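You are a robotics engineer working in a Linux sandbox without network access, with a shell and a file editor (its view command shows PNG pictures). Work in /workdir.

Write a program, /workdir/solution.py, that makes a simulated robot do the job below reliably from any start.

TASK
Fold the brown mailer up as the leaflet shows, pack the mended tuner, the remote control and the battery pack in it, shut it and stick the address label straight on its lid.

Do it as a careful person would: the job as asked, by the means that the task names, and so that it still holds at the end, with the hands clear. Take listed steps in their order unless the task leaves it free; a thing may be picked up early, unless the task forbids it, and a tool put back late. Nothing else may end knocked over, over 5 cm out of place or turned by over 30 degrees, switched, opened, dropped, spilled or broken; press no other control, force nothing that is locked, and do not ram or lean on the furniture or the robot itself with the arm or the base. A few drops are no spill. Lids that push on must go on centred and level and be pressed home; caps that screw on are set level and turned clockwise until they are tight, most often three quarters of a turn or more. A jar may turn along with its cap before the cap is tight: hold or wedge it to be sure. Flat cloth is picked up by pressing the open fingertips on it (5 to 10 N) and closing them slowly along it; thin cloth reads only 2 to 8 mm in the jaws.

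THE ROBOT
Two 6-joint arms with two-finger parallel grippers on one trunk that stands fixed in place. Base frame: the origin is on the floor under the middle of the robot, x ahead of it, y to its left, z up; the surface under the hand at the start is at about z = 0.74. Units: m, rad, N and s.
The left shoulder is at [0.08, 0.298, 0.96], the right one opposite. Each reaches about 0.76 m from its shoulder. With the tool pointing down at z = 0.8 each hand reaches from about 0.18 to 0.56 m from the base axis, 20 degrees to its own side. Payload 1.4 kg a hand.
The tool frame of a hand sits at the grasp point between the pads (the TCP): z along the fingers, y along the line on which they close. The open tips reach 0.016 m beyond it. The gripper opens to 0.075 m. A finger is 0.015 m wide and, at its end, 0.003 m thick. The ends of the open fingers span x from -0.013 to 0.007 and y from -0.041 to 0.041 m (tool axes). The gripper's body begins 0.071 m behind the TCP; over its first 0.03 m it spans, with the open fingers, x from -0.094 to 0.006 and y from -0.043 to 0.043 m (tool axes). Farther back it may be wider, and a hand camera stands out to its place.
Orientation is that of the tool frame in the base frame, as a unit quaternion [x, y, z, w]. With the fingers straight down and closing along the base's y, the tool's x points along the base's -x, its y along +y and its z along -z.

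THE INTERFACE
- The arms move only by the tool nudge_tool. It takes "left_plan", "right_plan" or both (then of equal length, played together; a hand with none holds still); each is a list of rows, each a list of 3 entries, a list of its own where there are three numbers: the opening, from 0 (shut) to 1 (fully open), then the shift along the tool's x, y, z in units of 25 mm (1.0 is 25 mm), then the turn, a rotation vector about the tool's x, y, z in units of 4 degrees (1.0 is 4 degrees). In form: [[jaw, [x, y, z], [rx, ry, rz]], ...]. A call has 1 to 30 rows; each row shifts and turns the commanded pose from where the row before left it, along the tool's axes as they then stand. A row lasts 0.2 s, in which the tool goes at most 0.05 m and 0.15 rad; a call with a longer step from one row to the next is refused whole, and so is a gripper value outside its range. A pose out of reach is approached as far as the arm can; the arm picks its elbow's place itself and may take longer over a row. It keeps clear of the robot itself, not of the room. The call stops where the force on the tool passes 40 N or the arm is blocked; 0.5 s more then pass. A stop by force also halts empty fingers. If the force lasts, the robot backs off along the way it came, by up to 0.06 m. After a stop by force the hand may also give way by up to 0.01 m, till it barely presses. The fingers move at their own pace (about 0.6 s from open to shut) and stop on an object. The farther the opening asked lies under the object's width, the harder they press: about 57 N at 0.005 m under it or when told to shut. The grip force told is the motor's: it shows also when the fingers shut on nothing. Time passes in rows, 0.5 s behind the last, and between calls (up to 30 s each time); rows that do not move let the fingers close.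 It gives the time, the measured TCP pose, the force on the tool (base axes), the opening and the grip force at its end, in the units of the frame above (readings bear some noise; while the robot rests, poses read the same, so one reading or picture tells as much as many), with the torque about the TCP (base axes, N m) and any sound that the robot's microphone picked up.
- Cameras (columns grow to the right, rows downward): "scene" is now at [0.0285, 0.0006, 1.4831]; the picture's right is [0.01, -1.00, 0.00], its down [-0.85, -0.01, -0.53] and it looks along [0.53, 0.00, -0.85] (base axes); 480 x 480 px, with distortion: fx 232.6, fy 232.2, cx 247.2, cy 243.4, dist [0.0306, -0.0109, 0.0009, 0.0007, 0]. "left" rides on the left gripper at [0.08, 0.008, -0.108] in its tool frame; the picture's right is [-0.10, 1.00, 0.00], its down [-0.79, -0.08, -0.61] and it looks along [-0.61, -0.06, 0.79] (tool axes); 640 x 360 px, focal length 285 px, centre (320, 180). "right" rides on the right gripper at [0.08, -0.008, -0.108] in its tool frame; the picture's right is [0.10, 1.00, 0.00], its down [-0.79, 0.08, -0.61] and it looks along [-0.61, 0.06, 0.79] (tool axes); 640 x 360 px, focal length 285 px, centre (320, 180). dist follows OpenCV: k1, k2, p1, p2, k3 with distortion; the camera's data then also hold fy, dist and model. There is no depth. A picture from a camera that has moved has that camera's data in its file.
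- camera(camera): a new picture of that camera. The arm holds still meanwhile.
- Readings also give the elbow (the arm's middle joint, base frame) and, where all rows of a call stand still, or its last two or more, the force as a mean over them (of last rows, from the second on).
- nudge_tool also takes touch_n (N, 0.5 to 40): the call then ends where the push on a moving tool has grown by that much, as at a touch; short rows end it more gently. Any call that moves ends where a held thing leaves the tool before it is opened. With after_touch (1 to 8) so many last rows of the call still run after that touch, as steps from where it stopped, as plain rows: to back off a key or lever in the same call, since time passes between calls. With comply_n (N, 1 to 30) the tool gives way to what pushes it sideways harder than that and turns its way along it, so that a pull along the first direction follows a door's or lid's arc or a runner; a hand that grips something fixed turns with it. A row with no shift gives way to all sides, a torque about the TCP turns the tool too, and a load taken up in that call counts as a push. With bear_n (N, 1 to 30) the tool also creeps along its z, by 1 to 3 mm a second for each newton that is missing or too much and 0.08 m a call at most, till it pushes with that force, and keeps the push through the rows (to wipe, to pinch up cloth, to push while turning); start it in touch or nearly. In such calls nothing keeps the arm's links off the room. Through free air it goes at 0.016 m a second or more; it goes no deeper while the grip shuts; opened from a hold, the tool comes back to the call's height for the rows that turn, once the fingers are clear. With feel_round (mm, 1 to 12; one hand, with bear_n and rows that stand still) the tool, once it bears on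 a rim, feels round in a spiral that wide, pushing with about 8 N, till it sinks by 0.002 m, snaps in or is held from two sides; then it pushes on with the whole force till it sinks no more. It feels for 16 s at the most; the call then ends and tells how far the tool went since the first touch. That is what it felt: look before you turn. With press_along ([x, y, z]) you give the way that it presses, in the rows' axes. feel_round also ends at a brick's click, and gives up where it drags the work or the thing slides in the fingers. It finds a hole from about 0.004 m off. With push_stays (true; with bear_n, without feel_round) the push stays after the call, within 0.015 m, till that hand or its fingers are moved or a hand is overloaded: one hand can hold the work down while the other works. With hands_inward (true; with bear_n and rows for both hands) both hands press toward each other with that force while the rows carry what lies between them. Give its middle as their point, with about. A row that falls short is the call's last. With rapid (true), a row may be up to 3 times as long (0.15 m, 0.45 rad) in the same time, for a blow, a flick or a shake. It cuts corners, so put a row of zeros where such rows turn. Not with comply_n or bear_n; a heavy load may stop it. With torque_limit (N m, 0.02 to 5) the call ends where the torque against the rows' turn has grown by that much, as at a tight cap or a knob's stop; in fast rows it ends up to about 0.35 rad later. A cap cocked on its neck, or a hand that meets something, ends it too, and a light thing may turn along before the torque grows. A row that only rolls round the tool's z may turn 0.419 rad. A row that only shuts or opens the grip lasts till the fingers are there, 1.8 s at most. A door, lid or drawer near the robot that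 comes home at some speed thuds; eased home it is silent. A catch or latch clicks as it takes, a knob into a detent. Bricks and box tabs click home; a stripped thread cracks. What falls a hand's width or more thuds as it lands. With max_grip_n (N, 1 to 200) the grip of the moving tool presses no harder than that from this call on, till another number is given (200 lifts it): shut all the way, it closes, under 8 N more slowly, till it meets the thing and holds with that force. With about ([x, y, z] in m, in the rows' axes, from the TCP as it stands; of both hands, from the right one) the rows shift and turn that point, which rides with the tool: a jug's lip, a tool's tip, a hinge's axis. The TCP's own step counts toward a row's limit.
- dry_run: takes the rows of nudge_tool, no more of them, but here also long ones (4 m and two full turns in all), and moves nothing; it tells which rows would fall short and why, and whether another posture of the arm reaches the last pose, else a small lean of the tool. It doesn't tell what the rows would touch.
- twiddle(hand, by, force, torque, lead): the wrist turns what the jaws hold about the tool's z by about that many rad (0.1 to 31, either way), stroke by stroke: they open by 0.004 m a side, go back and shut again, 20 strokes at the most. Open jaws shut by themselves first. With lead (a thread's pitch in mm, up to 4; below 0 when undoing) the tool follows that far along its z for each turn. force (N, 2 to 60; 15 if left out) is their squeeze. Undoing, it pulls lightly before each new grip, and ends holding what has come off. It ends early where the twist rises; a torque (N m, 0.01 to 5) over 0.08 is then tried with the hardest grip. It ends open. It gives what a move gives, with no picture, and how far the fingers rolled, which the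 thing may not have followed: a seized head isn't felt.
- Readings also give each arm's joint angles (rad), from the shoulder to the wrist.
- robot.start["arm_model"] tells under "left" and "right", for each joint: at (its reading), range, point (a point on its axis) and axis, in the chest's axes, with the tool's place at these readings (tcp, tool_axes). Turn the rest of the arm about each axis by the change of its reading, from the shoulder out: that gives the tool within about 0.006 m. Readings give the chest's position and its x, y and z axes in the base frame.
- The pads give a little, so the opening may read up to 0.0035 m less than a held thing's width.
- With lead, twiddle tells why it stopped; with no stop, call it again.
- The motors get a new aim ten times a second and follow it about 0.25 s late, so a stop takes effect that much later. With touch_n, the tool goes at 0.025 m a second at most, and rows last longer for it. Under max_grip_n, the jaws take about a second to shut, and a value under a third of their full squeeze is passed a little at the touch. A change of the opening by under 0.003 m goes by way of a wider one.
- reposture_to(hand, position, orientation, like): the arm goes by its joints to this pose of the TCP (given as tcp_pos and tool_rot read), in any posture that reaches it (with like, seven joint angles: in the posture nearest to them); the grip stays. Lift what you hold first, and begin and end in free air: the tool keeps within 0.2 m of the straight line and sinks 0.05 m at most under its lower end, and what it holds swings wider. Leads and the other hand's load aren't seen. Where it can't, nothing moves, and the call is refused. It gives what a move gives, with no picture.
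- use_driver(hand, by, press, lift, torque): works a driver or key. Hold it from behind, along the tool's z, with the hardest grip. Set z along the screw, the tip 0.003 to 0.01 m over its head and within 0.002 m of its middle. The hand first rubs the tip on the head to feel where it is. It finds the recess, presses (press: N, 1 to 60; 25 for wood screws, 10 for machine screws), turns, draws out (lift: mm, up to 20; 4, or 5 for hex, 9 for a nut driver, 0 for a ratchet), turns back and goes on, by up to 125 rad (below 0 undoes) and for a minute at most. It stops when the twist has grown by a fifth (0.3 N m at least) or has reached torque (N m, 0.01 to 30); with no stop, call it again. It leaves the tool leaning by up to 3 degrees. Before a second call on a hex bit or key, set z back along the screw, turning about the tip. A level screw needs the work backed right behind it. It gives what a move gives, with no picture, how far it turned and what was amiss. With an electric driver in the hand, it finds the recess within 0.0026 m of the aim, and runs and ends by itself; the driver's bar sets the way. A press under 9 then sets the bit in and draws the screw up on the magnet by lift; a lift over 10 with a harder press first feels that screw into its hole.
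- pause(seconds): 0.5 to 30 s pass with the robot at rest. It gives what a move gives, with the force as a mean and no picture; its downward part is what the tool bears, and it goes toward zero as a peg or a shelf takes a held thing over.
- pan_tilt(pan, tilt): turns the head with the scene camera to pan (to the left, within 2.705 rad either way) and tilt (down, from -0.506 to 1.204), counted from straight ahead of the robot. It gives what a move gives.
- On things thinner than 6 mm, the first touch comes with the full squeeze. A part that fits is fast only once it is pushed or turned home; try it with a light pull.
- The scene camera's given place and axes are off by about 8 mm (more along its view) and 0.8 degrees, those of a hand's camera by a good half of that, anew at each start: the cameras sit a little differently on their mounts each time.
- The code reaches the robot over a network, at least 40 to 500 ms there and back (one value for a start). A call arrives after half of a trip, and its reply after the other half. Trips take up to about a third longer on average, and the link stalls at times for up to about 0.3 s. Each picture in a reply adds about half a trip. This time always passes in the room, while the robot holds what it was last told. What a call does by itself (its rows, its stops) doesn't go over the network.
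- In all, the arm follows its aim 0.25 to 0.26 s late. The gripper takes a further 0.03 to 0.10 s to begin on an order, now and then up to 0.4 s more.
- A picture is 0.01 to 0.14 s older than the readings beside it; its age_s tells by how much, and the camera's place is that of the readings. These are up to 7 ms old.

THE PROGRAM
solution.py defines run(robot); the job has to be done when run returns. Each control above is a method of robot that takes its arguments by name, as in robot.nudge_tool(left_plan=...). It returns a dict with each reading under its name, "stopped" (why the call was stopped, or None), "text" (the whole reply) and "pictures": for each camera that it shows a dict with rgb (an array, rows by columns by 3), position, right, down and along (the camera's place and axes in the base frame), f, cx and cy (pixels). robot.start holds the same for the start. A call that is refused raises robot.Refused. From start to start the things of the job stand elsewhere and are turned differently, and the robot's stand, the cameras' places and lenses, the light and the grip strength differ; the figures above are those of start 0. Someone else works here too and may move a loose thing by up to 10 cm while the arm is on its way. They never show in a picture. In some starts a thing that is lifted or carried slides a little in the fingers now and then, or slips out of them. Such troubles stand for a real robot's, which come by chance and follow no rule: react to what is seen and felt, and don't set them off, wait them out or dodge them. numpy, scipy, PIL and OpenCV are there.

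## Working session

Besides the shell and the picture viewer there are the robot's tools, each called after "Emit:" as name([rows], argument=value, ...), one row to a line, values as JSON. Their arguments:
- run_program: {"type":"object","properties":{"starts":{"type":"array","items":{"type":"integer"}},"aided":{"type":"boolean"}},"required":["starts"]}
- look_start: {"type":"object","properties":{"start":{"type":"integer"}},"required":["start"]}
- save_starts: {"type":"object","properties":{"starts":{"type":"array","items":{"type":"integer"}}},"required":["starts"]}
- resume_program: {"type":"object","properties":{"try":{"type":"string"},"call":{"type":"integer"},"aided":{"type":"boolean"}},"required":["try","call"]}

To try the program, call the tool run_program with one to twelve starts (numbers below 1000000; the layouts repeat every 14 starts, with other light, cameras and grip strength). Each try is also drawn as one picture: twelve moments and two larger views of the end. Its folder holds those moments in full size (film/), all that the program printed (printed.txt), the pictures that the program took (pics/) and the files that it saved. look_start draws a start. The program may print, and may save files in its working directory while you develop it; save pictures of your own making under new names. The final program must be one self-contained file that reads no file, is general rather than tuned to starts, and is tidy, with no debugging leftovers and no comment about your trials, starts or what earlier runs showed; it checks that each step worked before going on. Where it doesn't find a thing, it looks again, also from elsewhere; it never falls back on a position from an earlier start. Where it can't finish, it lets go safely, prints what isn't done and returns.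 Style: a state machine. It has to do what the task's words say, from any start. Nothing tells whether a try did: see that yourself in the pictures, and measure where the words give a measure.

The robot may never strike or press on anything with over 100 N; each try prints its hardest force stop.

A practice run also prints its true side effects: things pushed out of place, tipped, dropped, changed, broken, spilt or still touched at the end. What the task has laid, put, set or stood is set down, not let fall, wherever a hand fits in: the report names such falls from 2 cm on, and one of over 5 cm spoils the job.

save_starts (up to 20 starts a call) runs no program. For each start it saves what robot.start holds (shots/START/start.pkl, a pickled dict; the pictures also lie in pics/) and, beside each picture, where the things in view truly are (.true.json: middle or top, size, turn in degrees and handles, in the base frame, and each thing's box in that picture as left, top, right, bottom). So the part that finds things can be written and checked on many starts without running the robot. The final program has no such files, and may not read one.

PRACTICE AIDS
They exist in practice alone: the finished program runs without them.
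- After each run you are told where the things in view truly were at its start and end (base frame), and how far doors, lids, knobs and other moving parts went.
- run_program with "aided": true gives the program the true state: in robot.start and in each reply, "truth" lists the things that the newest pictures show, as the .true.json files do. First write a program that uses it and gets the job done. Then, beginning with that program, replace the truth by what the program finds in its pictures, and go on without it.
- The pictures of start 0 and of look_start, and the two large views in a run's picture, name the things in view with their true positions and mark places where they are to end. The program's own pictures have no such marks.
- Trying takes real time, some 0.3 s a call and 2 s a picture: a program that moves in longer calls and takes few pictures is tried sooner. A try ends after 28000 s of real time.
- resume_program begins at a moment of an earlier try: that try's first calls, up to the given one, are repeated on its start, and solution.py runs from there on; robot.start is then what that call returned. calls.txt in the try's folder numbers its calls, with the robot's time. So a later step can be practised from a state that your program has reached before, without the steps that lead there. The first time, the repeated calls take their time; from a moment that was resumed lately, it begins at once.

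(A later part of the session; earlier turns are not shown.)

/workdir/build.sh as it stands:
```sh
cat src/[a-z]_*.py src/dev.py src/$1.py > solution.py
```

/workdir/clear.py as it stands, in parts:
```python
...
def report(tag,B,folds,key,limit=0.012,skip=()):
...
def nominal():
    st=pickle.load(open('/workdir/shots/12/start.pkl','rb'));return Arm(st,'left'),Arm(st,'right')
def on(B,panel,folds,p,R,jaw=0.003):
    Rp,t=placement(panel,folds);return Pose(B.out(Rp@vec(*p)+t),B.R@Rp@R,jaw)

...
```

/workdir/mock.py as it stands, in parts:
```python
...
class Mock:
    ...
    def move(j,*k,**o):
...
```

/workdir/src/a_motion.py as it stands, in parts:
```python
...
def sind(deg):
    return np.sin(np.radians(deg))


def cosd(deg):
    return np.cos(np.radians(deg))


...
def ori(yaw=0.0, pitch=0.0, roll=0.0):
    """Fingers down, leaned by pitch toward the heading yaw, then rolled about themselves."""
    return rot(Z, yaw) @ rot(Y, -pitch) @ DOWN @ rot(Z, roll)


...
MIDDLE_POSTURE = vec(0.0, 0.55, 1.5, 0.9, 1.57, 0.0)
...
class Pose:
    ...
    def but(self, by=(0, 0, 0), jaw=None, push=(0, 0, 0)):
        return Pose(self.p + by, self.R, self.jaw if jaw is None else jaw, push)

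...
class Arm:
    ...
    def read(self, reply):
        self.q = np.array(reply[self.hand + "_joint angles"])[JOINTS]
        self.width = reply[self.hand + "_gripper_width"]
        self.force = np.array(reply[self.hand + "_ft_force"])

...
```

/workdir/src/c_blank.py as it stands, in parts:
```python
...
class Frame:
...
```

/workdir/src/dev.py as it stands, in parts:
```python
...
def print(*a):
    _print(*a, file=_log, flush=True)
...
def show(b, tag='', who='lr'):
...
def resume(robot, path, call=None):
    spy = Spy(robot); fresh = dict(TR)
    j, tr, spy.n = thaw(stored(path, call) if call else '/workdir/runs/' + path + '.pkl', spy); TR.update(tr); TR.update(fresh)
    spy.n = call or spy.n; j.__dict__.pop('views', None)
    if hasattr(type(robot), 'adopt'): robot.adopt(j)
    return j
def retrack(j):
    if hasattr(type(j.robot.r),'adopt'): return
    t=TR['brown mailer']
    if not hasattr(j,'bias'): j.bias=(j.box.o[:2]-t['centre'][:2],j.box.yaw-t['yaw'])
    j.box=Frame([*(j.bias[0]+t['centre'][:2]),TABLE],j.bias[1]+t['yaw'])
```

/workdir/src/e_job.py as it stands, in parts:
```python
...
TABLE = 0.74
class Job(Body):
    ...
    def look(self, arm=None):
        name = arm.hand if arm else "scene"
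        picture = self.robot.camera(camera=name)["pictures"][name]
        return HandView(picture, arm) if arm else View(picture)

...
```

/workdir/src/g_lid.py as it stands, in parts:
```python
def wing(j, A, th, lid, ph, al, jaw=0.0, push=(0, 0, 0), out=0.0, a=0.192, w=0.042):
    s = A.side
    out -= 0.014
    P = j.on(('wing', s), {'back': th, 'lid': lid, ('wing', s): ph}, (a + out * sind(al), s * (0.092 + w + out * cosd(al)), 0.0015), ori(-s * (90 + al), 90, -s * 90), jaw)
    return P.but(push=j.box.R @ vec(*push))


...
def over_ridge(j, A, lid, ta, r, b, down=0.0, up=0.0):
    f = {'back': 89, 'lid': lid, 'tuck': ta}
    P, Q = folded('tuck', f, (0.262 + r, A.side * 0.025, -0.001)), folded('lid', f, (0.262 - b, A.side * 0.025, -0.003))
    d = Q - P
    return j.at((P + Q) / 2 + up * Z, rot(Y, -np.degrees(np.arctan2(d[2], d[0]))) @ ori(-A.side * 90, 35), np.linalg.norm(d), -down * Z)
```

View /workdir/runs/063_start12/film.png

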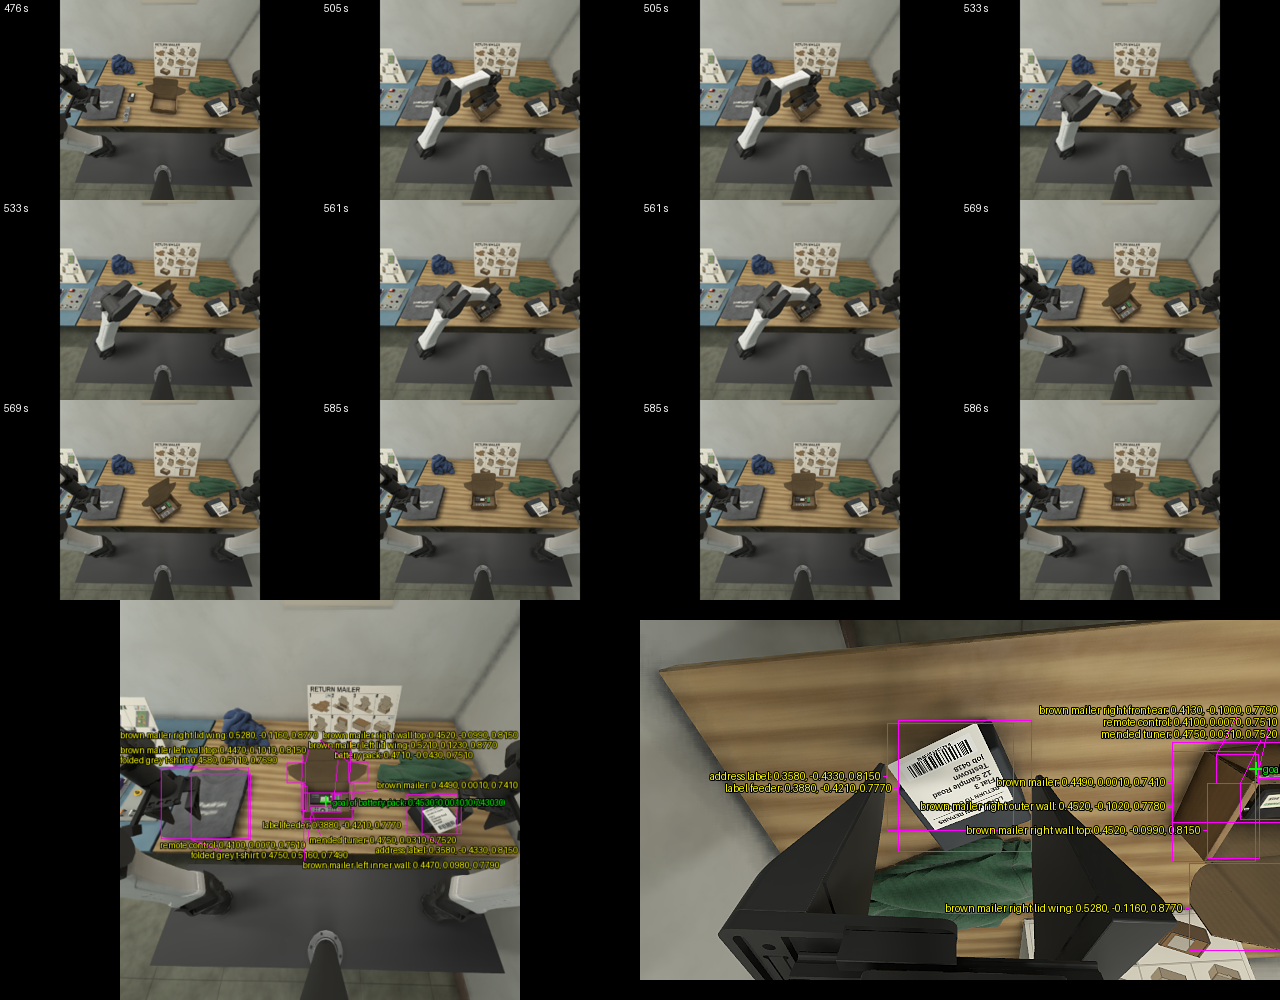

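```bash
cd /workdir; for n in 19 20 23 24 25 26 32 33 34 35 36 37; do echo "## $n"; cat src/exp$n.py; done
```

```text
## 19
def wing(j,A,th,lid,ph,al,jaw=0.0,push=(0,0,0),out=0.0):
    s=A.side
    return j.on(('wing',s),{'back':th,'lid':lid,('wing',s):ph},(0.187+out*sind(al),s*(0.122+out*cosd(al)),0.0015),ori(-s*(90+al),90,-s*90),jaw,push)
def run(robot):
    j=resume(robot,'014_start12/ck_cal');retrack(j)
    L,R=j.left,j.right
    hold=j.at((0.19,-0.02,0.004),ori(45,35))
    j.move({R:hold.but(0.05*Z),L:j.at((0.2,0.14,0.06),ori(0,15),0.075)},speed=0.2)
    j.hold_down(R,hold,12)
    j.pry(L,vec(0.208,0.092,0),Y,0.065,0.114,rot(X,-10)@ori(0,18),35)
    show(j,'pried');j.let_up(R);retrack(j)
    hold=j.at((-0.01,0.04,0.004),ori(55,30))
    Rs=placement(('wing',1),{('wing',1):35})[0]@ori(-65,90,-90);f=-np.sign(Rs[2,1])
    j.move({R:hold.but(0.03*Z),L:j.at((0.18,0.18,0.05),Rs,0.04,finger=f)},speed=0.2)
    j.hold_down(R,hold,14);ck(j,'pried')
    j.move({L:j.at((0.185,0.17,0.007),Rs,0.04,finger=f)},speed=0.08)
    j.move({L:j.at((0.19,0.122,0.007),Rs,0.04,finger=f)},speed=0.05);show(j,'under');j.look(L)
    j.move({L:wing(j,L,0,0,35,-25,0.01)},{L:wing(j,L,0,0,35,-25)},speed=0.03,rest=6,max_grip_n=12);show(j,f'pinch {L.width}')
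    for th,ph,al in ((15,32,-22),(30,28,-15),(50,22,-5),(70,12,12),(85,5,25),(97,0,30)):
        j.move({L:wing(j,L,th,min(10,th/3),ph,al,push=(0,sind(ph)*-0,crease_moment(th,0.2)/0.12))},speed=0.06);show(j,f'carry{th}')
    j.look();ck(j,'up')
## 20
def wing(j,A,th,lid,ph,al,jaw=0.0,push=(0,0,0),out=0.0,extra=(0,0,0)):
    s=A.side;out-=0.014
    P=j.on(('wing',s),{'back':th,'lid':lid,('wing',s):ph},(0.192+out*sind(al),s*(0.134+out*cosd(al)),0.0015),ori(-s*(90+al),90,-s*90),jaw,push)
    P.push=P.push+j.box.R@vec(*extra);return P
def run(robot):
    j=resume(robot,'033_start12/ck_pried');retrack(j)
    L,R=j.left,j.right
    Rs=placement(('wing',1),{('wing',1):35})[0]@ori(-65,90,-90);f=-np.sign(Rs[2,1])
    j.move({L:j.at((0.185,0.17,0.007),Rs,0.04,finger=f)},speed=0.08)
    j.move({L:j.at((0.195,0.122,0.009),Rs,0.04,finger=f)},speed=0.05);show(j,'under')
    j.move({L:wing(j,L,0,0,35,-25,0.01)},{L:wing(j,L,0,0,35,-25)},speed=0.03,rest=6,max_grip_n=12);show(j,f'pinch {L.width}')
    j.move(*[{L:wing(j,L,th,min(10,th/3),ph,al,push=(0,0,crease_moment(th,0.2)/0.12))} for th,ph,al in ((15,32,-22),(30,28,-15),(50,22,-5),(70,12,12),(85,5,25),(97,0,30))],speed=0.06);show(j,'up')
    j.move({L:wing(j,L,88,3,0,30,extra=(-1.5,0,-4))},max_grip_n=60,rest=3);show(j,'eased')
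    j.let_up(R);show(j,'holder off')
    j.move({R:j.at((-0.03,-0.1,0.08),ori(55,35,30),0.05)},{R:wing(j,R,88,3,0,30,0.05,out=0.06)},speed=0.15);retrack(j)
    j.move({R:wing(j,R,88,3,0,30,0.05)},speed=0.08);j.look();j.look(R)
    j.move({R:wing(j,R,88,3,0,30)},rest=5,max_grip_n=60);show(j,f'both {L.width} {R.width}');ck(j,'both')
    def both(th,lid,extra=(0,0,0)): return {A:wing(j,A,th,lid,0,30,extra=extra) for A in (L,R)}
    j.move(both(82,0));show(j,'easy')
    j.box=Frame([0.45,0,TABLE],0);j.move(both(82,0),speed=0.06);show(j,'moved');retrack(j)
    for th,lid,ex in ((85,3,(-1.5,0,-5)),(100,8,(-2,0,-5)),(115,10,(-1.5,0,-3.5)),(130,12,(-1,0,-2.5))):
        j.move(both(th,lid,ex),speed=0.06);show(j,f'over{th}')
    j.look()
    for th,lid,ex in ((110,6,(-1,0,-2)),(90,0,(0,0,-1))):
        j.move(both(th,lid,ex),speed=0.06);show(j,f'back{th}')
    j.move({A:A.goal.but(jaw=0.05) for A in (L,R)},rest=4);show(j,'free');ck(j,'back')
## 23
def wing(j,A,th,lid,ph,al,jaw=0.0,push=(0,0,0),out=0.0,extra=(0,0,0)):
    s=A.side;out-=0.014
    P=j.on(('wing',s),{'back':th,'lid':lid,('wing',s):ph},(0.192+out*sind(al),s*(0.134+out*cosd(al)),0.0015),ori(-s*(90+al),90,-s*90),jaw,push)
    P.push=P.push+j.box.R@vec(*extra);return P
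def run(robot):
    j=resume(robot,'034_start12/ck_both')
    L,R=j.left,j.right
    def both(th,lid,extra=(0,0,0),ph=0,al=30,**k): return {A:wing(j,A,th,lid,ph,al,extra=extra,**k) for A in (L,R)}
    j.move(both(82,0))
    j.box=Frame([0.47,0,TABLE],0);j.move(both(82,0),speed=0.06);show(j,'moved');retrack(j)
    j.move(*[both(th,lid,ex) for th,lid,ex in ((85,3,(-1.5,0,-5)),(100,8,(-2,0,-5)),(115,10,(-1.5,0,-3.5)),(130,12,(-1,0,-2.5)))],speed=0.06);show(j,'over')
    j.move(both(145,12,(-0.7,0,-2.5),ph=-8),speed=0.04);show(j,'over')
    j.take(j.robot.pause(seconds=15));j.look();show(j,'held')
    j.move(*[both(th,lid,ex) for th,lid,ex in ((130,10,(-1,0,-2)),(110,6,(-1,0,-2)),(90,0,(0,0,-1)),(82,0,(0,0,-1)))],speed=0.06)
    j.move({A:A.goal.but(jaw=0.07) for A in (L,R)},rest=5,max_grip_n=200);show(j,f'free {L.width}')
    j.move({A:A.goal.but(-0.06*A.goal.R[:,2]) for A in (L,R)});j.look();show(j,'off','')
    retrack(j)
    hold=j.at((0.015,0.04,0.004),ori(-90,40),0.06)
    def edge(deg=0,pitch=-8,along=0,down=0,beyond=0,above=0,tilt=12,jaw=0.075):
        Rp=rot(Y,-tilt)@ori(90,pitch)
        ray,n=vec(-cosd(deg),0,sind(deg)),vec(sind(deg),0,cosd(deg))
        return j.at(vec(-0.064,-0.035,0)+(0.073+beyond)*ray+above*Z+0.006*Rp[:,0],Rp,jaw,crease_moment(deg,0.2)/0.073*n-along*ray-down*Z,np.sign(-Rp[0,1]))
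    j.move({L:j.at((-0.01,0.17,0.1),ori(-80,45,-45),0.06),R:j.at((-0.06,-0.17,0.1),ori(80,35,45),0.075)},{L:hold.but(0.03*Z),R:edge(beyond=0.005,above=0.03)},speed=0.2)
    j.hold_down(L,hold,13);show(j,'hold')
    j.move({R:edge(beyond=0.005,above=0.008)});j.move({R:edge(beyond=0.005)},speed=0.02)
    j.move(*[{R:edge(0,-8,a,d)} for a,d in ((1,0),(1,7),(2,0),(2,7),(4,5),(5,0))],speed=0.04);show(j,'in','r');j.look(R)
    for deg,pitch in ((3,8),(6,22),(9,35),(18,35),(30,35)):
        j.move({R:edge(deg,pitch,5.5)},speed=0.03);show(j,f'arc{deg}','r')
    j.look(R)
## 24
def run(robot):
    j=resume(robot,'037_start12',89)
    L,R=j.left,j.right
    def edge(deg=0,pitch=0,along=0,down=0,beyond=0,above=0,jaw=0.075):
        Rp=rot(Y,-tilt)@ori(90,pitch)
        ray,n=vec(-cosd(deg),0,sind(deg)),vec(sind(deg),0,cosd(deg))
        return j.at(vec(-0.064,-0.035,0)+(0.073+beyond)*ray+above*Z+0.006*Rp[:,0],Rp,jaw,crease_moment(deg,0.2)/0.073*n-along*ray-down*Z,np.sign(-Rp[0,1]))
    for i,(tilt,F,sp) in enumerate(((12,5,0.12),(12,5,0.24),(5,5,0.12),(12,3,0.12),(20,5,0.12),(12,7,0.12),(5,7,0.2),(30,5,0.12))):
        if i:
            j.move({R:edge(beyond=0.005,above=0.008)});j.move({R:edge(beyond=0.005)},speed=0.02)
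            j.move(*[{R:edge(0,0,a,d)} for a,d in ((1,0),(1,7),(2,0),(2,7),(F-1,5),(F,2))],speed=0.04);show(j,'in','r')
        j.move(*[{R:edge(d,0,F)} for d in (15,30)],speed=sp);show(j,f'{tilt,F,sp}','r')
        j.move({R:edge(15,0,3)},{R:edge(15,beyond=0.012).but()});retrack(j)
        if TR['brown mailer front wall']['now']>3: break
## 25
def ear(j,A,t,wall,ph,r=0.04,load=1.0,jaw=0.0):
    s=A.side;name='front' if t<0 else 'back'
    Rp,sh=placement((name+' ear',s),{name:wall,(name+' ear',s):ph})
    p=Rp@vec(t*0.108,s*(0.1005+r),-0.003)+sh
    return j.at(p,ori(-s*(80 if t<0 else 88),48),jaw,load*crease_moment(max(ph,0),0.067)/r*Rp[:,2])
def run(robot):
    j=resume(robot,'039_start12',116)
    L,R=j.left,j.right;retrack(j)
    def edge(deg,pitch,along,tilt,jaw,lag,beyond=0,down=0):
        Rp=rot(Y,-tilt)@ori(90,pitch)
        ray,n=vec(-cosd(deg),0,sind(deg)),vec(sind(deg),0,cosd(deg))
        return j.at(vec(-0.064,-0.04,0)+(0.073+beyond)*ray-lag*Z,Rp,jaw,crease_moment(deg,0.2)/0.073*n-along*ray-down*Z,np.sign(-Rp[0,1]))
    j.move({R:edge(0,0,0,35,0.04,-0.012,0.008)});j.move({R:edge(0,0,0,35,0.04,-0.001,0.006)},speed=0.02)
    j.move({R:edge(0,0,3,35,0.04,-0.002,-0.003)},{R:edge(10,0,5,35,0.04,0.008,-0.005)},{R:edge(25,5,5,35,0.04,0.01,-0.006)},speed=0.04);show(j,'25')
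    j.move({R:edge(42,10,4,30,0.04,0.011,-0.004)},{R:edge(55,15,3,22,0.04,0.013,-0.003)},speed=0.06);show(j,'55')
    j.move({R:edge(70,28,2,12,0.03,0.018)},{R:edge(88,38,1,3,0.025,0.026)},speed=0.06);show(j,'88')
    hold=j.at((-0.064,-0.04,0.047),ori(90,38),0,(3,0,0))
    j.move({R:hold},rest=4,max_grip_n=60);show(j,f'pinch {R.width}')
    if R.width<0.001 and not hasattr(robot,'adopt'): return
    j.move({R:hold.but(push=(0,0,-8))});j.let_up(L,0.06);show(j,'holder off')
    j.move({L:j.at((-0.02,0.19,0.07),ori(-85,48))},{L:ear(j,L,-1,90,-15,0.09,0)},{L:ear(j,L,-1,90,-25,0.045)},speed=0.15);j.look();retrack(j);show(j,'ready')
    j.move(*[{L:ear(j,L,-1,90,ph)} for ph in (0,30,60,90,120)],speed=0.05);show(j,'ear')
    j.move(*[{L:ear(j,L,-1,90,ph,load=l)} for ph,l in ((90,0.5),(60,0))],{L:j.at((0,0.19,0.045),ori(-85,48))},{L:ear(j,L,1,76,-15,0.09,0)},{L:ear(j,L,1,76,-30,0.047)});retrack(j);show(j,'ready')
    j.move(*[{L:ear(j,L,1,w,ph)} for w,ph in ((77,0),(79,30),(80,60),(78,90),(76,120))],speed=0.05);show(j,'ear')
    j.move(*[{L:ear(j,L,1,76,ph,load=l)} for ph,l in ((90,0.5),(60,0))],{L:j.at((0,0.19,0.05),ori(-85,48))});j.look();show(j,'done')
## 26
def side(s,lean,pitch): return rot(X,-s*lean)@ori(0,pitch)
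def run(robot):
    j=resume(robot,'044_start12',136)
    L,R=j.left,j.right;retrack(j)
    def hold(down,tip=0,roll=0,wall=90):
        T=rot(X,roll)@rot(Y,tip);h=vec(0.064,-0.103,0);W=rot(Y,wall-90)
        return j.at(h+T@(vec(-0.064,-0.036,0)+W@vec(0,0,0.049)-h),T@W@ori(90,38),0,(0,0,-down))
    def behind(th,v): return j.at(folded('back',{'back':th},(0.064+0.05,v,-0.007)),side(1,75,0))
    j.move({L:behind(55,0.17)},{L:behind(55,0.09)});j.move({L:behind(95,0.09)},speed=0.04);show(j,'nudged')
    j.move({L:behind(65,0.09)},speed=0.03);j.move({L:behind(65,0.18)},{L:j.at((-0.02,0.272,0.03),side(1,50,20))});retrack(j)
    j.move({R:hold(1,14,4,72),L:j.at((-0.02,0.272,0.009),side(1,50,20))},speed=0.05);show(j,'lifted')
    j.move({L:j.at((-0.02,0.225,0.011),side(1,50,20))},speed=0.05)
    def roll(al,be,a,b,push=(0,-2,-2)):
        f={('outer',1):al,('top',1):min(be,100),('inner',1):max(be-100,0)}
        Lp=folded(('inner',1),f,(-0.015,0.1833+b,-0.0015));Tp=folded(('outer',1),f,(-0.015,0.1766-a,0))
        d=Tp-Lp;lean=np.degrees(np.arctan2(-d[2],d[1]))
        return j.at((Lp+Tp)/2,side(1,lean,22),np.linalg.norm(d),push)
    def single(al,lean,r):
        f={('outer',1):al}
        return j.at(folded(('outer',1),f,(-0.02,0.103+r,-0.004)),side(1,lean,22),0,0.14/r*placement(('outer',1),f)[0][:,2])
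    j.move({R:hold(10,wall=72),L:single(16,55,0.115)},speed=0.05);retrack(j)
    j.move({R:hold(10,wall=72),L:single(32,62,0.09)},{L:single(50,68,0.065)},{L:single(66,70,0.056)},speed=0.05);show(j,'66')
    j.move({L:roll(70,65,0.02,0.042)},speed=0.04);show(j,'70,65')
    j.move({R:hold(10)},speed=0.05);retrack(j)
    for k in ((70,105,0.02,0.045),(80,102,0.02,0.045),(90,95,0.022,0.045),(90,120,0.026,0.048),(90,150,0.035,0.048),(90,180,0.045,0.045)):
        j.move({L:roll(*k)},speed=0.04,max_grip_n=40);show(j,f'{k[:2]} w{L.width}');j.look(R)
## 32
def side(s,lean,pitch): return rot(X,-s*lean)@ori(0,pitch)
def ear(j,A,t,ph,r=0.044,load=1.0,wall=90):
    s=A.side;name='front' if t<0 else 'back'
    Rp,sh=placement((name+' ear',s),{name:wall,(name+' ear',s):ph})
    p=Rp@vec(t*(0.1 if t<0 else 0.09),s*(0.1005+r),-0.005)+sh
    Rt=ori(-s*np.interp(ph,(90,165),(80,100)),48) if t<0 else side(s,np.interp(ph,(0,90,115,150),(62,68,68,50)),np.interp(ph,(30,110,150),(0,30,50)))
    return j.at(p,Rt,0,load*crease_moment(max(ph,0),0.067)/r*Rp[:,2])
def run(robot):
    j=resume(robot,'050_start12',137)
    L,R=j.left,j.right;retrack(j)
    def P(jaw,down=0,up=0): return j.at((0.016,0.1005,0.014+up),side(1,0,38),jaw,(0,0,-down))
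    j.move({L:P(0.03,0,0.004)},{L:P(0.007,0,0.004)},rest=3,speed=0.03);j.move({L:P(0.007,8)},speed=0.025);show(j,f'palm {L.width}')
    j.move({R:R.goal.but(jaw=0.04)},rest=4,max_grip_n=200)
    j.move({R:R.goal.but((0,-0.03,0.06))},{R:j.at((-0.02,-0.2,0.08),side(-1,55,10))},{R:ear(j,R,1,-20,0.09,0,70)},{R:ear(j,R,1,-30,0.035,0,70)},speed=0.15);retrack(j);show(j,'behind')
    j.move({R:j.at((0.068,-0.105,0.035),side(-1,70,0),0,(-2,0,0))},speed=0.04);show(j,'pushed')
    j.move({L:P(0,8)},rest=3,max_grip_n=200);show(j,f'clamp {L.width}')
    j.move({R:ear(j,R,1,-20,load=0)});retrack(j)
    for phs in ((0,30,60,90),(115,135,150),(165,),(178,)):
        j.move(*[{R:ear(j,R,1,ph)} for ph in phs],speed=0.06);show(j,f'ear{phs[-1]}')
    j.move(*[{R:ear(j,R,1,ph,load=l)} for ph,l in ((150,0.6),(120,0.3),(90,0),(70,0))],{R:j.at((0,-0.19,0.05),side(-1,60,15))},{R:ear(j,R,-1,-15,0.09,0)},{R:ear(j,R,-1,-25,load=0)});retrack(j);show(j,'ready')
    for phs in ((0,30,60,90),(115,135,150),(165,),(178,)):
        j.move(*[{R:ear(j,R,-1,ph)} for ph in phs],speed=0.06);show(j,f'ear{phs[-1]}')
    j.move(*[{R:ear(j,R,-1,ph,load=l)} for ph,l in ((150,0.6),(120,0.3),(90,0),(60,0))],{R:j.at((0,-0.19,0.05),ori(80,48))});j.look();show(j,'done');j.look(R)
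## 33
def side(s,lean,pitch): return rot(X,-s*lean)@ori(0,pitch)
def ear(j,A,t,ph,r=0.044,load=1.0,wall=90):
    s=A.side;name='front' if t<0 else 'back'
    Rp,sh=placement((name+' ear',s),{name:wall,(name+' ear',s):ph})
    p=Rp@vec(t*(0.1 if t<0 else 0.09),s*(0.1005+r),-0.005)+sh
    Rt=ori(-s*np.interp(ph,(90,165),(80,100)),48) if t<0 else side(s,np.interp(ph,(0,90,115,150),(62,68,68,50)),np.interp(ph,(30,110,150),(0,30,50)))
    return j.at(p,Rt,0,load*crease_moment(max(ph,0),0.067)/r*Rp[:,2])


def run(robot):
    j=resume(robot,'053_start12',159)
    L,R=j.left,j.right;retrack(j);s=-1
    def P(down,roll=0): return j.at(vec(0.012,0.103,0)+rot(X,-roll)@vec(0,-0.0025,0.012),rot(X,-1.15*roll)@side(1,0,38),0,(0,0,-down))
    def roll(al,be,a,b,push=(0,2,-2),top=95):
        f={('outer',s):al,('top',s):min(be,top),('inner',s):max(be-top,0)}
        Lp=folded(('inner',s),f,(-0.01,s*(0.1833+b),-0.0015));Tp=folded(('outer',s),f,(-0.01,s*(0.1766-a),0))
        d=Tp-Lp;lean=np.degrees(np.arctan2(-d[2],s*d[1]))
        return j.at((Lp+Tp)/2,side(s,lean,22),np.linalg.norm(d),push)
    def single(al,lean,r):
        f={('outer',s):al}
        return j.at(folded(('outer',s),f,(-0.01,s*(0.103+r),-0.004)),side(s,lean,22),0,0.14/r*placement(('outer',s),f)[0][:,2])

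    j.move({L:P(9),R:j.at((0.09,-0.1,0.12),side(-1,75,0))},{R:j.at((0.09,-0.19,0.12),side(-1,75,0))},{R:j.at((0.03,-0.266,0.1),side(-1,28,20))},speed=0.15);retrack(j)
    j.move({L:P(9,14)},speed=0.05);show(j,'leaned')
    j.move({R:j.at((0.03,-0.266,0.055),side(-1,28,20))},speed=0.05);j.move({R:j.at((0.02,-0.225,0.05),side(-1,40,22))},speed=0.05);show(j,'under')
    j.move({L:P(9,10),R:j.at((0.0,-0.185,0.042),side(-1,58,22))},speed=0.05);show(j,'10')
    j.move({L:P(9),R:single(42,68,0.065)},speed=0.05);retrack(j);show(j,'42')
    j.move({L:P(9),R:single(58,68,0.06)},{R:single(75,70,0.056)},speed=0.05);show(j,'75')
    j.move({R:roll(90,40,0.02,0.036)},speed=0.04);show(j,'40');retrack(j)
    for k in ((90,70,0.02,0.042),(90,95,0.022,0.045),(90,120,0.026,0.048),(90,150,0.035,0.048),(90,180,0.045,0.045)):
        j.move({R:roll(*k)},speed=0.04,max_grip_n=40);show(j,f'{k[:2]} w{R.width}')
    j.move({R:R.goal.but(jaw=0)},rest=3);show(j,f'shut {R.width}')
    j.move({R:R.goal.but(jaw=0.04)},rest=4,max_grip_n=200);show(j,f'open {R.width}');j.look()
## 34
def side(s,lean,pitch): return rot(X,-s*lean)@ori(0,pitch)
def run(robot):
    j=resume(robot,'054_start12',174)
    L,R=j.left,j.right;retrack(j)
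    def P(z,jaw,down=0): return j.at((0.035,-0.0995,z),side(-1,0,35),jaw,(0,0,-down))
    j.move({R:P(0.03,0.03)},speed=0.05)
    for d in (4,10,18):
        j.move({R:P(0.018,0.03,d)},speed=0.025);show(j,f'{d}')
    j.move({R:P(0.018,0.0,18)},rest=4,max_grip_n=200);show(j,f'squeeze {R.width}')
    j.move({R:P(0.018,0.03,18)},rest=3);show(j,f'open {R.width}')
    j.move({R:P(0.11,0.03)},speed=0.08);show(j,'off');print(j.reply['text'],list(j.reply))
    j.move({L:L.goal.but(jaw=0.04)},rest=3);j.move({L:L.goal.but(0.1*Z)});j.look();show(j,'free')
    j.take(j.robot.pause(seconds=20));j.look();show(j,'later')
## 35
def run(robot):
    j=resume(robot,'055_start12',179)
    A,H=j.left,j.right;retrack(j);s=1
    j.move({H:astride(j,H,12),A:A.goal.but(jaw=0.03)},rest=4,max_grip_n=200);show(j,'open')
    j.move({A:astride(j,A,jaw=0.03,up=0.095)},speed=0.1)
    j.move({A:j.at((-0.02,s*0.19,0.085),sideways(s,45,20))},{A:j.at((0.0,s*0.19,0.05),sideways(s,60,15))},{A:ear(j,A,1,40,0.06,0)},speed=0.15);retrack(j);show(j,'ready')
    j.move(*[{A:ear(j,A,1,ph)} for ph in (60,90,115,135,150,170)],speed=0.06);show(j,'back ear')
    j.move(*[{A:ear(j,A,1,ph,load=l)} for ph,l in ((150,0.6),(120,0.3),(90,0),(60,0))],{A:j.at((0,s*0.15,0.04),sideways(s,55,15))},{A:ear(j,A,-1,40,load=0)});retrack(j);show(j,'ready')
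    j.move(*[{A:ear(j,A,-1,ph)} for ph in (60,90,115,135,150,170)],speed=0.06);show(j,'front ear')
    j.move(*[{A:ear(j,A,-1,ph,load=l)} for ph,l in ((150,0.6),(120,0.3),(90,0),(60,0))],{A:j.at((0,s*0.16,0.08),sideways(s,40,15))},{A:j.at((0.03,s*0.266,0.1),sideways(s,28,20))});retrack(j);show(j,'done')
    j.move({H:astride(j,H,9,14)},speed=0.05);show(j,'leaned')
    j.move({A:j.at((0.03,s*0.266,0.055),sideways(s,28,20))},speed=0.05);j.move({A:j.at((0.02,s*0.225,0.05),sideways(s,40,22))},speed=0.05);show(j,'under')
    j.move({H:astride(j,H,9,10),A:j.at((0.0,s*0.185,0.042),sideways(s,58,22))},speed=0.05);show(j,'10')
    j.move({H:astride(j,H,14),A:single(j,s,42,68,0.065)},speed=0.05);retrack(j);show(j,'42')
    j.move({A:single(j,s,58,68,0.06)},{A:single(j,s,75,70,0.056)},speed=0.05);show(j,'75')
    j.move({A:roll(j,s,90,40,0.02,0.036)},speed=0.04);show(j,'40');retrack(j)
    for k in ((90,70,0.02,0.042),(90,95,0.022,0.045),(90,120,0.026,0.048),(90,150,0.035,0.048),(90,180,0.045,0.045)):
        j.move({A:roll(j,s,*k)},speed=0.04,max_grip_n=40);show(j,f'{k[:2]} w{A.width}')
    j.move({A:A.goal.but(jaw=0)},rest=3);show(j,f'shut {A.width}')
    j.move({A:A.goal.but(jaw=0.03)},rest=3,max_grip_n=200);retrack(j)
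    j.move({A:astride(j,A,jaw=0.03,up=0.015)},speed=0.05)
    for d in (4,10,18):
        j.move({A:astride(j,A,d,jaw=0.03)},speed=0.025);show(j,f'{d}')
    j.move({a:astride(j,a,jaw=0.035) for a in (A,H)},rest=3)
    j.move({a:astride(j,a,jaw=0.035,up=0.11) for a in (A,H)},speed=0.08);j.look();show(j,'off')
## 36
def run(robot):
    j=resume(robot,'055_start12',180)
    A,H=j.left,j.right;retrack(j);s=1
    j.move({H:by_wall(j,H,jaw=0.03)},speed=0.06)
    j.move({H:by_wall(j,H)},rest=3,max_grip_n=200)
    j.move({H:by_wall(j,H,12),A:A.goal.but(jaw=0.03)},rest=3);show(j,'open')
    j.move({A:astride(j,A,jaw=0.03,up=0.095)},speed=0.1)
    j.move({A:j.at((-0.02,s*0.19,0.085),sideways(s,45,20))},{A:j.at((0.0,s*0.19,0.05),sideways(s,60,15))},{A:ear(j,A,1,40,0.06,0)},speed=0.15);retrack(j);show(j,'ready')
    j.move(*[{A:ear(j,A,1,ph)} for ph in (60,90,115,135,150,170)],speed=0.06);show(j,'back ear')
    j.move(*[{A:ear(j,A,1,ph,load=l)} for ph,l in ((150,0.6),(120,0.3),(90,0),(60,0))],{A:j.at((0,s*0.15,0.04),sideways(s,55,15))},{A:ear(j,A,-1,40,load=0)});retrack(j);show(j,'ready')
    j.move(*[{A:ear(j,A,-1,ph)} for ph in (60,90,115,135,150,165,178)],speed=0.06);show(j,'front ear')
    j.move(*[{A:ear(j,A,-1,ph,load=l)} for ph,l in ((150,0.6),(120,0.3),(90,0),(60,0))],{A:j.at((0,s*0.16,0.08),sideways(s,40,15))},{A:j.at((0.03,s*0.266,0.1),sideways(s,28,20))});retrack(j);show(j,'done')
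    j.move({H:by_wall(j,H,4,14)},speed=0.05);show(j,'leaned')
    j.move({A:j.at((0.03,s*0.266,0.055),sideways(s,28,20))},{A:j.at((0.02,s*0.225,0.05),sideways(s,40,22))},speed=0.05)
    j.move({H:by_wall(j,H,4,10),A:j.at((0.0,s*0.185,0.042),sideways(s,58,22))},speed=0.05)
    j.move({H:by_wall(j,H,12),A:single(j,s,42,68,0.065)},speed=0.05);retrack(j);show(j,'42')
    j.move({A:single(j,s,58,68,0.06)},{A:single(j,s,75,70,0.056)},{A:single(j,s,88,70,0.056)},speed=0.05);show(j,'88')
    j.move({A:single(j,s,55,70,0.06).but()},{A:lead(j,s,52,0,0.035,72,0.06)},speed=0.06,rest=2);show(j,'slid');retrack(j)
    j.move(*[{A:lead(j,s,*k)} for k in ((70,0,0.036,72,0.06,1),(90,0,0.036,72,0.06,2),(90,35,0.038,68,0.06,3))],speed=0.05);show(j,'35')
    j.move({A:lead(j,s,90,70,0.042,45,0.06,3)},speed=0.05);show(j,'70')
    for k in ((90,95,0.022,0.045),(90,120,0.026,0.048),(90,150,0.035,0.048),(90,180,0.045,0.045)):
        j.move({A:roll(j,s,*k,push=(0,0,-2))},speed=0.04,max_grip_n=40);show(j,f'{k[:2]} w{A.width}')
    j.move({A:A.goal.but(jaw=0)},rest=3);show(j,f'shut {A.width}')
    if A.width<0.007 and not hasattr(robot,'adopt'): return
    j.move({A:A.goal.but(jaw=0.03)},rest=3,max_grip_n=200);retrack(j)
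    j.move({A:astride(j,A,jaw=0.03,up=0.015)},speed=0.05)
    for d in (4,10,18):
        j.move({A:astride(j,A,d,jaw=0.03)},speed=0.025);show(j,f'{d}')
    j.move({A:astride(j,A,jaw=0.035),H:by_wall(j,H,jaw=0.035)},rest=3)
    j.move({a:astride(j,a,jaw=0.035,up=0.11) for a in (A,H)},speed=0.08);j.look();show(j,'off')
## 37
def run(robot):
    j=resume(robot,'057_start12',204)
    A,H=j.left,j.right;retrack(j);s=1
    j.move({A:A.goal.but(jaw=0.011)},rest=3,max_grip_n=200);show(j,f'loose {A.width}')
    j.move({A:astride(j,A,jaw=0.011,up=0.02).but(0.012*j.box.R[:,0])},speed=0.05);show(j,'slid')
    for d in (0,4,10):
        j.move({A:astride(j,A,jaw=0.011).but(0.012*j.box.R[:,0],push=-d*Z)},speed=0.025);show(j,f'{d}')
    j.move({A:A.goal.but(jaw=0,push=-10*Z)},rest=3);show(j,f'shut {A.width}')
    j.move({A:astride(j,A,jaw=0.035,up=0.02),H:by_wall(j,H,jaw=0.035)},rest=3);show(j,'open')
    j.move({a:j.at((0.0,a.side*0.1,0.1),ori(0,38),0.035) for a in (A,H)},speed=0.08);j.look();show(j,'off')
    j.move({a:j.parked(a) for a in (A,H)},speed=0.2);j.look();show(j,'off')
```

```bash
cd /workdir
cat >> src/g_lid.py <<'E'


def cup(j, A, lid, v, al=12, jaw=0.042, inward=0.0, closing=0.0, a=0.215, gap=0.0):
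    s = A.side
    return j.on('lid', {'back': 89, 'lid': lid}, (a, s * v, jaw / 2 - gap), ori(-s * (90 + al), 90, -s * 90), jaw, (0, -s * inward, closing))


def by_tuck(j, A, lid, ta, jaw=0.0, out=0.0, down=0.0, al=0, r=0.04, flip=1):
    s = A.side
    P = j.on('tuck', {'back': 89, 'lid': lid, 'tuck': ta}, (0.262 + r + out * sind(al), s * (0.064 + out * cosd(al)), 0.0015), ori(-s * (90 + al), 90, -s * 90 * flip), jaw)
    return P.but(push=-down * Z)
E
cat > /tmp/c1.py <<'E'
import sys;sys.path.insert(0,'/workdir')
from clear import *
L,R=nominal()
class J(Job):
    def __init__(s):pass
j=J()
base={'front':87,'back':89}
for s in (1,-1): base.update({('front ear',s):90,('back ear',s):90,('outer',s):90,('top',s):90,('inner',s):90})
for x in (0.40,0.45):
    j.box=Frame([x,0,TABLE],0);print('x',x)
    for lid,v,ph in ((10,0.135,62),(10,0.07,120),(30,0.07,120),(55,0.07,120),(55,0.12,90)):
        report(f'cup {lid} {v}',j.box,{**base,'lid':lid,'tuck':68,('wing',1):ph,('wing',-1):ph},{A:cup(j,A,lid,v) for A in (L,)},skip=('wing+','wing-','lid'))
    for lid,ta in ((0,0),(0,45),(0,90),(0,110),(0,130),(-10,130)):
        report(f'tuck {lid} {ta}',j.box,{**base,'lid':lid,'tuck':ta,('wing',1):62,('wing',-1):62},{L:by_tuck(j,L,lid,ta)},skip=('tuck',))
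    for lid,ta in ((0,0),(0,45),(0,90),(0,130),(20,130)):
        report(f'tuckflip {lid} {ta}',j.box,{**base,'lid':lid,'tuck':ta,('wing',1):62,('wing',-1):62},{L:by_tuck(j,L,lid,ta,flip=-1)},skip=('tuck',))
E
python3 /tmp/c1.py
```

```text
x 0.4
cup 10 0.135 | l q[ -1  29 111  34  12 -93]
cup 10 0.07 | l q[ 10  26 123 -12  16 -54] f+/tuck:8
cup 30 0.07 | l q[ 11  24 140 -42  20 -60] f+/tuck:8
cup 55 0.07 | l q[ 13  39 151 -82  24 -71] f-/outer+:4 f-/top+:4 f-/inner+:5 f+/tuck:8 f-/front ear+:8
cup 55 0.12 | l q[  2  34 152 -66  14 -84]
tuck 0 0 | l q[  8  29 116 -56   8   1]
tuck 0 45 | l q[  9  24 133 -67   9 -44]
tuck 0 90 | l q[  9  34 140 -82   9 -91] f-/wing+:5
tuck 0 110 | l q[   9   40  138  -82    9 -112] MISS5 f-/wing+:1 f+/wing+:6
tuck 0 130 JUMP | l q[  7  49  95  65   8 112] MISS22 f-/wing+:0 f+/wing+:1
tuck -10 130 JUMP | l q[   8   46  128  -82    8 -112] MISS20 f-/wing+:0 f+/wing+:1 f-/lid:8
tuckflip 0 0 JUMP | l q[  7  38  99  21   8 112] MISS14
tuckflip 0 45 | l q[  7  38 115 -40   8 112] MISS5 f+/wing+:6 f+/lid:8 f-/lid:8
tuckflip 0 90 | l q[  7  44 117 -71   8  91] f+/wing+:0 f+/lid:6 f-/lid:6 f-/wing+:8
tuckflip 0 130 | l q[  7  43 117 -71   8  51] f+/lid:1 f+/wing+:1 f-/wing+:1 f-/lid:5
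tuckflip 20 130 | l q[  8  40 129 -79   8  31] f+/lid:1 f+/wing+:1 f-/wing+:1 f-/lid:5
x 0.45
cup 10 0.135 | l q[ -1  38  95  40  12 -93]
cup 10 0.07 | l q[  8  34 108  -3  16 -58] f+/tuck:8
cup 30 0.07 | l q[ 10  30 126 -33  19 -63] f+/tuck:8
cup 55 0.07 | l q[ 11  41 140 -71  22 -73] f-/outer+:4 f-/top+:4 f-/inner+:5 f+/tuck:8 f-/front ear+:8
cup 55 0.12 | l q[  2  37 140 -56  14 -85]
tuck 0 0 | l q[  7  37 102 -49   8   0]
tuck 0 45 | l q[  8  31 120 -62   8 -44]
tuck 0 90 | l q[  8  39 127 -77   8 -89] f-/wing+:5
tuck 0 110 | l q[   8   46  125  -81    8 -109] f-/wing+:0 f+/wing+:7
tuck 0 130 JUMP | l q[  6  58  77  74   8 112] MISS21 f+/wing+:0 f-/wing+:0
tuck -10 130 JUMP | l q[   8   54  116  -82    8 -112] MISS15 f-/wing+:0 f+/wing+:1
tuckflip 0 0 JUMP | l q[  6  48  82  28   8 112] MISS14
tuckflip 0 45 | l q[  6  45 101 -33   8 112] MISS6 f+/wing+:6 f+/lid:8 f-/lid:8
tuckflip 0 90 | l q[  7  50 103 -63   8  91] f+/wing+:1 f+/lid:7 f-/lid:7 f-/wing+:9
tuckflip 0 130 | l q[  7  49 103 -62   8  50] f+/lid:1 f+/wing+:1 f-/wing+:1 f-/lid:6
tuckflip 20 130 | l q[  7  45 116 -71   8  31] f+/lid:1 f+/wing+:1 f-/wing+:1 f-/lid:5
```

```bash
cd /workdir; cat > /tmp/hd.py <<'E'
import sys;sys.path.insert(0,'/workdir')
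from clear import *
L,R=nominal()
class J(Job):
    def __init__(s):pass
j=J()
base={'front':87,'back':89}
for s in (1,-1): base.update({('front ear',s):90,('back ear',s):90,('outer',s):90,('top',s):90,('inner',s):90})
def fo(lid,ta,ph,pr=None): return {**base,'lid':lid,'tuck':ta,('wing',1):ph,('wing',-1):ph if pr is None else pr}
def home():
    for A in (L,R): A.q_goal=MIDDLE_POSTURE.copy()
E
cat > /tmp/c1.py <<'E'
exec(open('/tmp/hd.py').read())
for x in (0.45,):
    j.box=Frame([x,0,TABLE],0);print('x',x)
    for al in (20,35,50):
      home()
      for lid,ta in ((0,0),(0,45),(0,75),(0,90),(0,105),(0,120)):
        report(f'al {al} tuck {lid} {ta}',j.box,fo(lid,ta,62),{L:by_tuck(j,L,lid,ta,al=al,r=0.03)},skip=('tuck',))
    home()
    for lid,ta,r,b in ((55,45,0.045,0.01),(55,70,0.042,0.02),(55,95,0.04,0.03),(55,120,0.035,0.035),(68,115,0.035,0.035)):
        P=over_ridge(j,L,lid,ta,r,b)
        report(f'ridge {lid} {ta} jaw {P.jaw:.3f}',j.box,fo(lid,ta,90),{L:P},skip=('tuck','lid'))
E
python3 /tmp/c1.py
```

```text
x 0.45
al 20 tuck 0 0 | l q[ 10  38  72  45  22 -63]
al 20 tuck 0 45 | l q[ 12  17 120 -18  30 -72]
al 20 tuck 0 75 | l q[ 14  24 137 -62  33 -83]
al 20 tuck 0 90 | l q[ 14  34 138 -82  34 -90] f-/wing+:7 plate/wing+:11
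al 20 tuck 0 105 | l q[  13   38  137  -82   32 -105] MISS11 f-/wing+:1 plate/wing+:11
al 20 tuck 0 120 | l q[  12   42  133  -82   28 -112] MISS25 f-/wing+:0 f+/wing+:2 plate/wing+:10
al 35 tuck 0 0 | l q[ 14  42  56  64  37 -67]
al 35 tuck 0 45 | l q[ 18  11 120  -9  49 -73]
al 35 tuck 0 75 | l q[ 21  18 142 -60  55 -83]
al 35 tuck 0 90 | l q[ 21  30 145 -82  56 -91] MISS3
al 35 tuck 0 105 | l q[  20   33  143  -82   53 -103] MISS20 f-/wing+:8 plate/wing+:10
al 35 tuck 0 120 | l q[  17   37  140  -82   46 -112] MISS37 f-/wing+:0 plate/wing+:8
al 50 tuck 0 0 | l q[ 18  52  32  82  52 -66]
al 50 tuck 0 45 | l q[ 26   9 117   0  70 -71]
al 50 tuck 0 75 | l q[ 30  15 143 -56  79 -82]
al 50 tuck 0 90 | l q[ 31  28 146 -82  81 -90] MISS4
al 50 tuck 0 105 | l q[ 30  30 146 -82  79 -98] MISS26
al 50 tuck 0 120 | l q[  27   33  144  -82   72 -109] MISS48 plate/wing+:8 f-/wing+:12
ridge 55 45 jaw 0.056 | l q[ 32  22  99  36  62 -53]
ridge 55 70 jaw 0.057 | l q[ 34  18 111  20  69 -54]
ridge 55 95 jaw 0.053 | l q[ 35  17 117   9  73 -56]
ridge 55 120 jaw 0.041 | l q[ 35  17 119   3  75 -57]
ridge 68 115 jaw 0.044 | l q[ 39  17 133 -18  82 -59]
```

```bash
cd /workdir; cat > src/exp41.py <<'E'
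def run(robot):
    j=resume(robot,'063_start12',270)
    L,R=j.left,j.right;retrack(j);LR=(L,R)
    def W(A,lid,ph,al=45,jaw=0,down=0,out=0,inward=0): return wing(j,A,87,lid,ph,al,jaw,(0,-A.side*inward,-down),out,a=0.216,w=0.044)
    j.move({A:W(A,0,0,40,0.05,out=0.06) for A in LR},speed=0.2);j.move({A:W(A,0,0,45,0.05) for A in LR},speed=0.08)
    j.move({A:W(A,0,0) for A in LR},rest=4,max_grip_n=60);show(j,f'pinch {L.width} {R.width}')
    j.move(*[{L:W(L,5,ph,down=2),R:W(R,5,20,down=2)} for ph in (35,70,95,125)],speed=0.06);show(j,'twisted')
    j.move({L:W(L,5,95,down=2)},{L:W(L,5,66,down=2)},*[{R:W(R,5,ph,down=2)} for ph in (45,70,95,125)],speed=0.06);show(j,'twisted')
    j.move({R:W(R,5,95)},{A:W(A,5,62) for A in LR},speed=0.08);j.move({A:W(A,5,62,jaw=0.03) for A in LR},rest=4,max_grip_n=200)
    j.move({A:W(A,5,62,jaw=0.03,out=0.06) for A in LR},{L:by_tuck(j,L,0,0,0.05,0.06,al=30,r=0.03),R:cup(j,R,5,0.17)});j.look();retrack(j);show(j,'off')
    T=lambda ta,jaw=0,out=0,down=0: by_tuck(j,L,0,ta,jaw,out,down,al=30,r=0.03)
    j.move({L:T(0,0.05)},speed=0.08);j.move({L:T(0)},rest=4,max_grip_n=60);show(j,f'pinch {L.width}')
    j.move(*[{L:T(ta,down=3)} for ta in (0,25,50,70,88)],speed=0.06);j.look();show(j,'tuck')
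    j.move({L:T(65,down=1)},{L:T(42)},speed=0.08);j.move({L:T(42,0.03)},rest=4,max_grip_n=200)
    j.move({L:T(42,0.03,0.08)},{L:cup(j,L,5,0.17)});j.look();retrack(j);show(j,'off')
    j.move({A:cup(j,A,3,0.125,gap=0.006,jaw=0.048,a=0.21) for A in LR})
    j.move({A:cup(j,A,3,0.09,gap=0.006,jaw=0.048,inward=1.5,a=0.21) for A in LR},{A:cup(j,A,5,0.07,inward=3,a=0.21) for A in LR},speed=0.04);j.look();show(j,'cups');retrack(j)
    for lid in (20,38,55):
        j.move({A:cup(j,A,lid,0.07,inward=3,closing=1.4,a=0.215,jaw=0.038) for A in LR},speed=0.04);show(j,f'lid{lid}')
    j.move({A:cup(j,A,55,0.1,a=0.215,jaw=0.038) for A in LR},{A:cup(j,A,55,0.15,a=0.215,jaw=0.038) for A in LR},speed=0.05);j.look();show(j,'free')
E
bash build.sh exp41; python3 mock.py 12
```

```text
time 68 calls 22
#277 26s twisted <- hands 24 plate knob 39/40
#281 37s off <- miss right 0.002 [-0.1177  0.8016  1.4175  1.2025  0.1603
#297 68s free <- miss right 0.0043 [-0.0798  0.5497  2.4138 -0.5619  0.134
```

Emit:
resume_program(try="063_start12", call=270, aided=true)

```text
start 12: the program ran to its end; ended at 653 s after 27 calls; force stops 0; side effects: none; picture: runs/064_start12/film.png
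truly, at the start (base frame, m): brown mailer middle [0.362, -0.005, 0.741], turned -93.0 degrees; mended tuner middle [0.496, 0.295, 0.749], turned -1.0 degrees; brown mailer inside top [0.366, -0.006, 0.743], turned -93.0 degrees; remote control middle [0.332, 0.303, 0.748], turned -89.0 degrees; battery pack middle [0.663, 0.245, 0.748], turned -66.0 degrees; address label middle [0.358, -0.433, 0.815], turned -68.0 degrees; brown mailer left inner wall middle [0.374, 0.213, 0.741], turned to 0.0 degrees (shut 90.0, open 0.0); brown mailer left wall top middle [0.372, 0.174, 0.741], turned to 0.0 degrees (shut 90.0, open 0.0); brown mailer right outer wall middle [0.354, -0.145, 0.741], turned to 0.0 degrees (shut 90.0, open 0.0); brown mailer right front ear middle [0.256, -0.129, 0.741], turned to -0.0 degrees (shut 90.0, open 0.0); brown mailer left outer wall middle [0.37, 0.134, 0.741], turned to 0.0 degrees (shut 90.0, open 0.0); brown mailer right wall top middle [0.352, -0.185, 0.741], turned to 0.0 degrees (shut 90.0, open 0.0); brown mailer front wall middle [0.262, 0.0, 0.741], turned to 0.0 degrees (shut 90.0, open 0.0); brown mailer left front ear middle [0.27, 0.129, 0.741], turned to -0.0 degrees (shut 90.0, open 0.0); brown mailer right inner wall middle [0.35, -0.224, 0.741], turned to 0.0 degrees (shut 90.0, open 0.0); brown mailer right back ear middle [0.454, -0.14, 0.741], turned to 0.0 degrees (shut 90.0, open 0.0)
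truly, at the end (base frame, m): brown mailer middle [0.438, 0.0, 0.741], turned -90.0 degrees; mended tuner middle [0.466, 0.029, 0.752], turned -91.0 degrees; brown mailer inside top [0.442, 0.0, 0.743], turned -90.0 degrees; remote control middle [0.399, 0.007, 0.751], turned 178.0 degrees; battery pack middle [0.46, -0.045, 0.751], turned 178.0 degrees; address label middle [0.358, -0.433, 0.815], turned -68.0 degrees; brown mailer right wall top middle [0.438, -0.101, 0.815], turned to 88.4 degrees (shut 90.0, open 0.0); brown mailer left wall top middle [0.438, 0.1, 0.815], turned to 82.1 degrees (shut 90.0, open 0.0); brown mailer right lid wing middle [0.474, -0.106, 0.876], turned to 59.5 degrees (shut 90.0, open 0.0); brown mailer left lid wing middle [0.474, 0.105, 0.876], turned to 60.1 degrees (shut 90.0, open 0.0); brown mailer right outer wall middle [0.438, -0.104, 0.778], turned to 89.6 degrees (shut 90.0, open 0.0); brown mailer right inner wall middle [0.438, -0.097, 0.779], turned to 91.0 degrees (shut 90.0, open 0.0); brown mailer right front ear middle [0.399, -0.1, 0.779], turned to 89.6 degrees (shut 90.0, open 0.0); brown mailer left inner wall middle [0.438, 0.096, 0.779], turned to 97.3 degrees (shut 90.0, open 0.0); brown mailer right back ear middle [0.472, -0.1, 0.776], turned to 89.6 degrees (shut 90.0, open 0.0); brown mailer lid middle [0.498, 0.0, 0.877], turned to 1.8 degrees (shut 90.0, open 0.0)
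truly, parts that move: brown mailer left inner wall turns from 90 (shut) to 0 (open) degrees: 0 at the start, 0 to 97.4 on the way, 97.3 at the end; brown mailer left wall top turns from 90 (shut) to 0 (open) degrees: 0 at the start, 0 to 82.2 on the way, 82.1 at the end; brown mailer right outer wall turns from 90 (shut) to 0 (open) degrees: 0 at the start, 0 to 90 on the way, 89.6 at the end; brown mailer right front ear turns from 90 (shut) to 0 (open) degrees: -0 at the start, -0 to 90.3 on the way, 89.6 at the end; brown mailer left outer wall turns from 90 (shut) to 0 (open) degrees: 0 at the start, 0 to 89.6 on the way, 89.6 at the end; brown mailer right wall top turns from 90 (shut) to 0 (open) degrees: 0 at the start, 0 to 89.9 on the way, 88.4 at the end; brown mailer front wall turns from 90 (shut) to 0 (open) degrees: 0 at the start, 0 to 84.4 on the way, 84.4 at the end; brown mailer left front ear turns from 90 (shut) to 0 (open) degrees: -0 at the start, -0 to -0 on the way, -0 at the end
```

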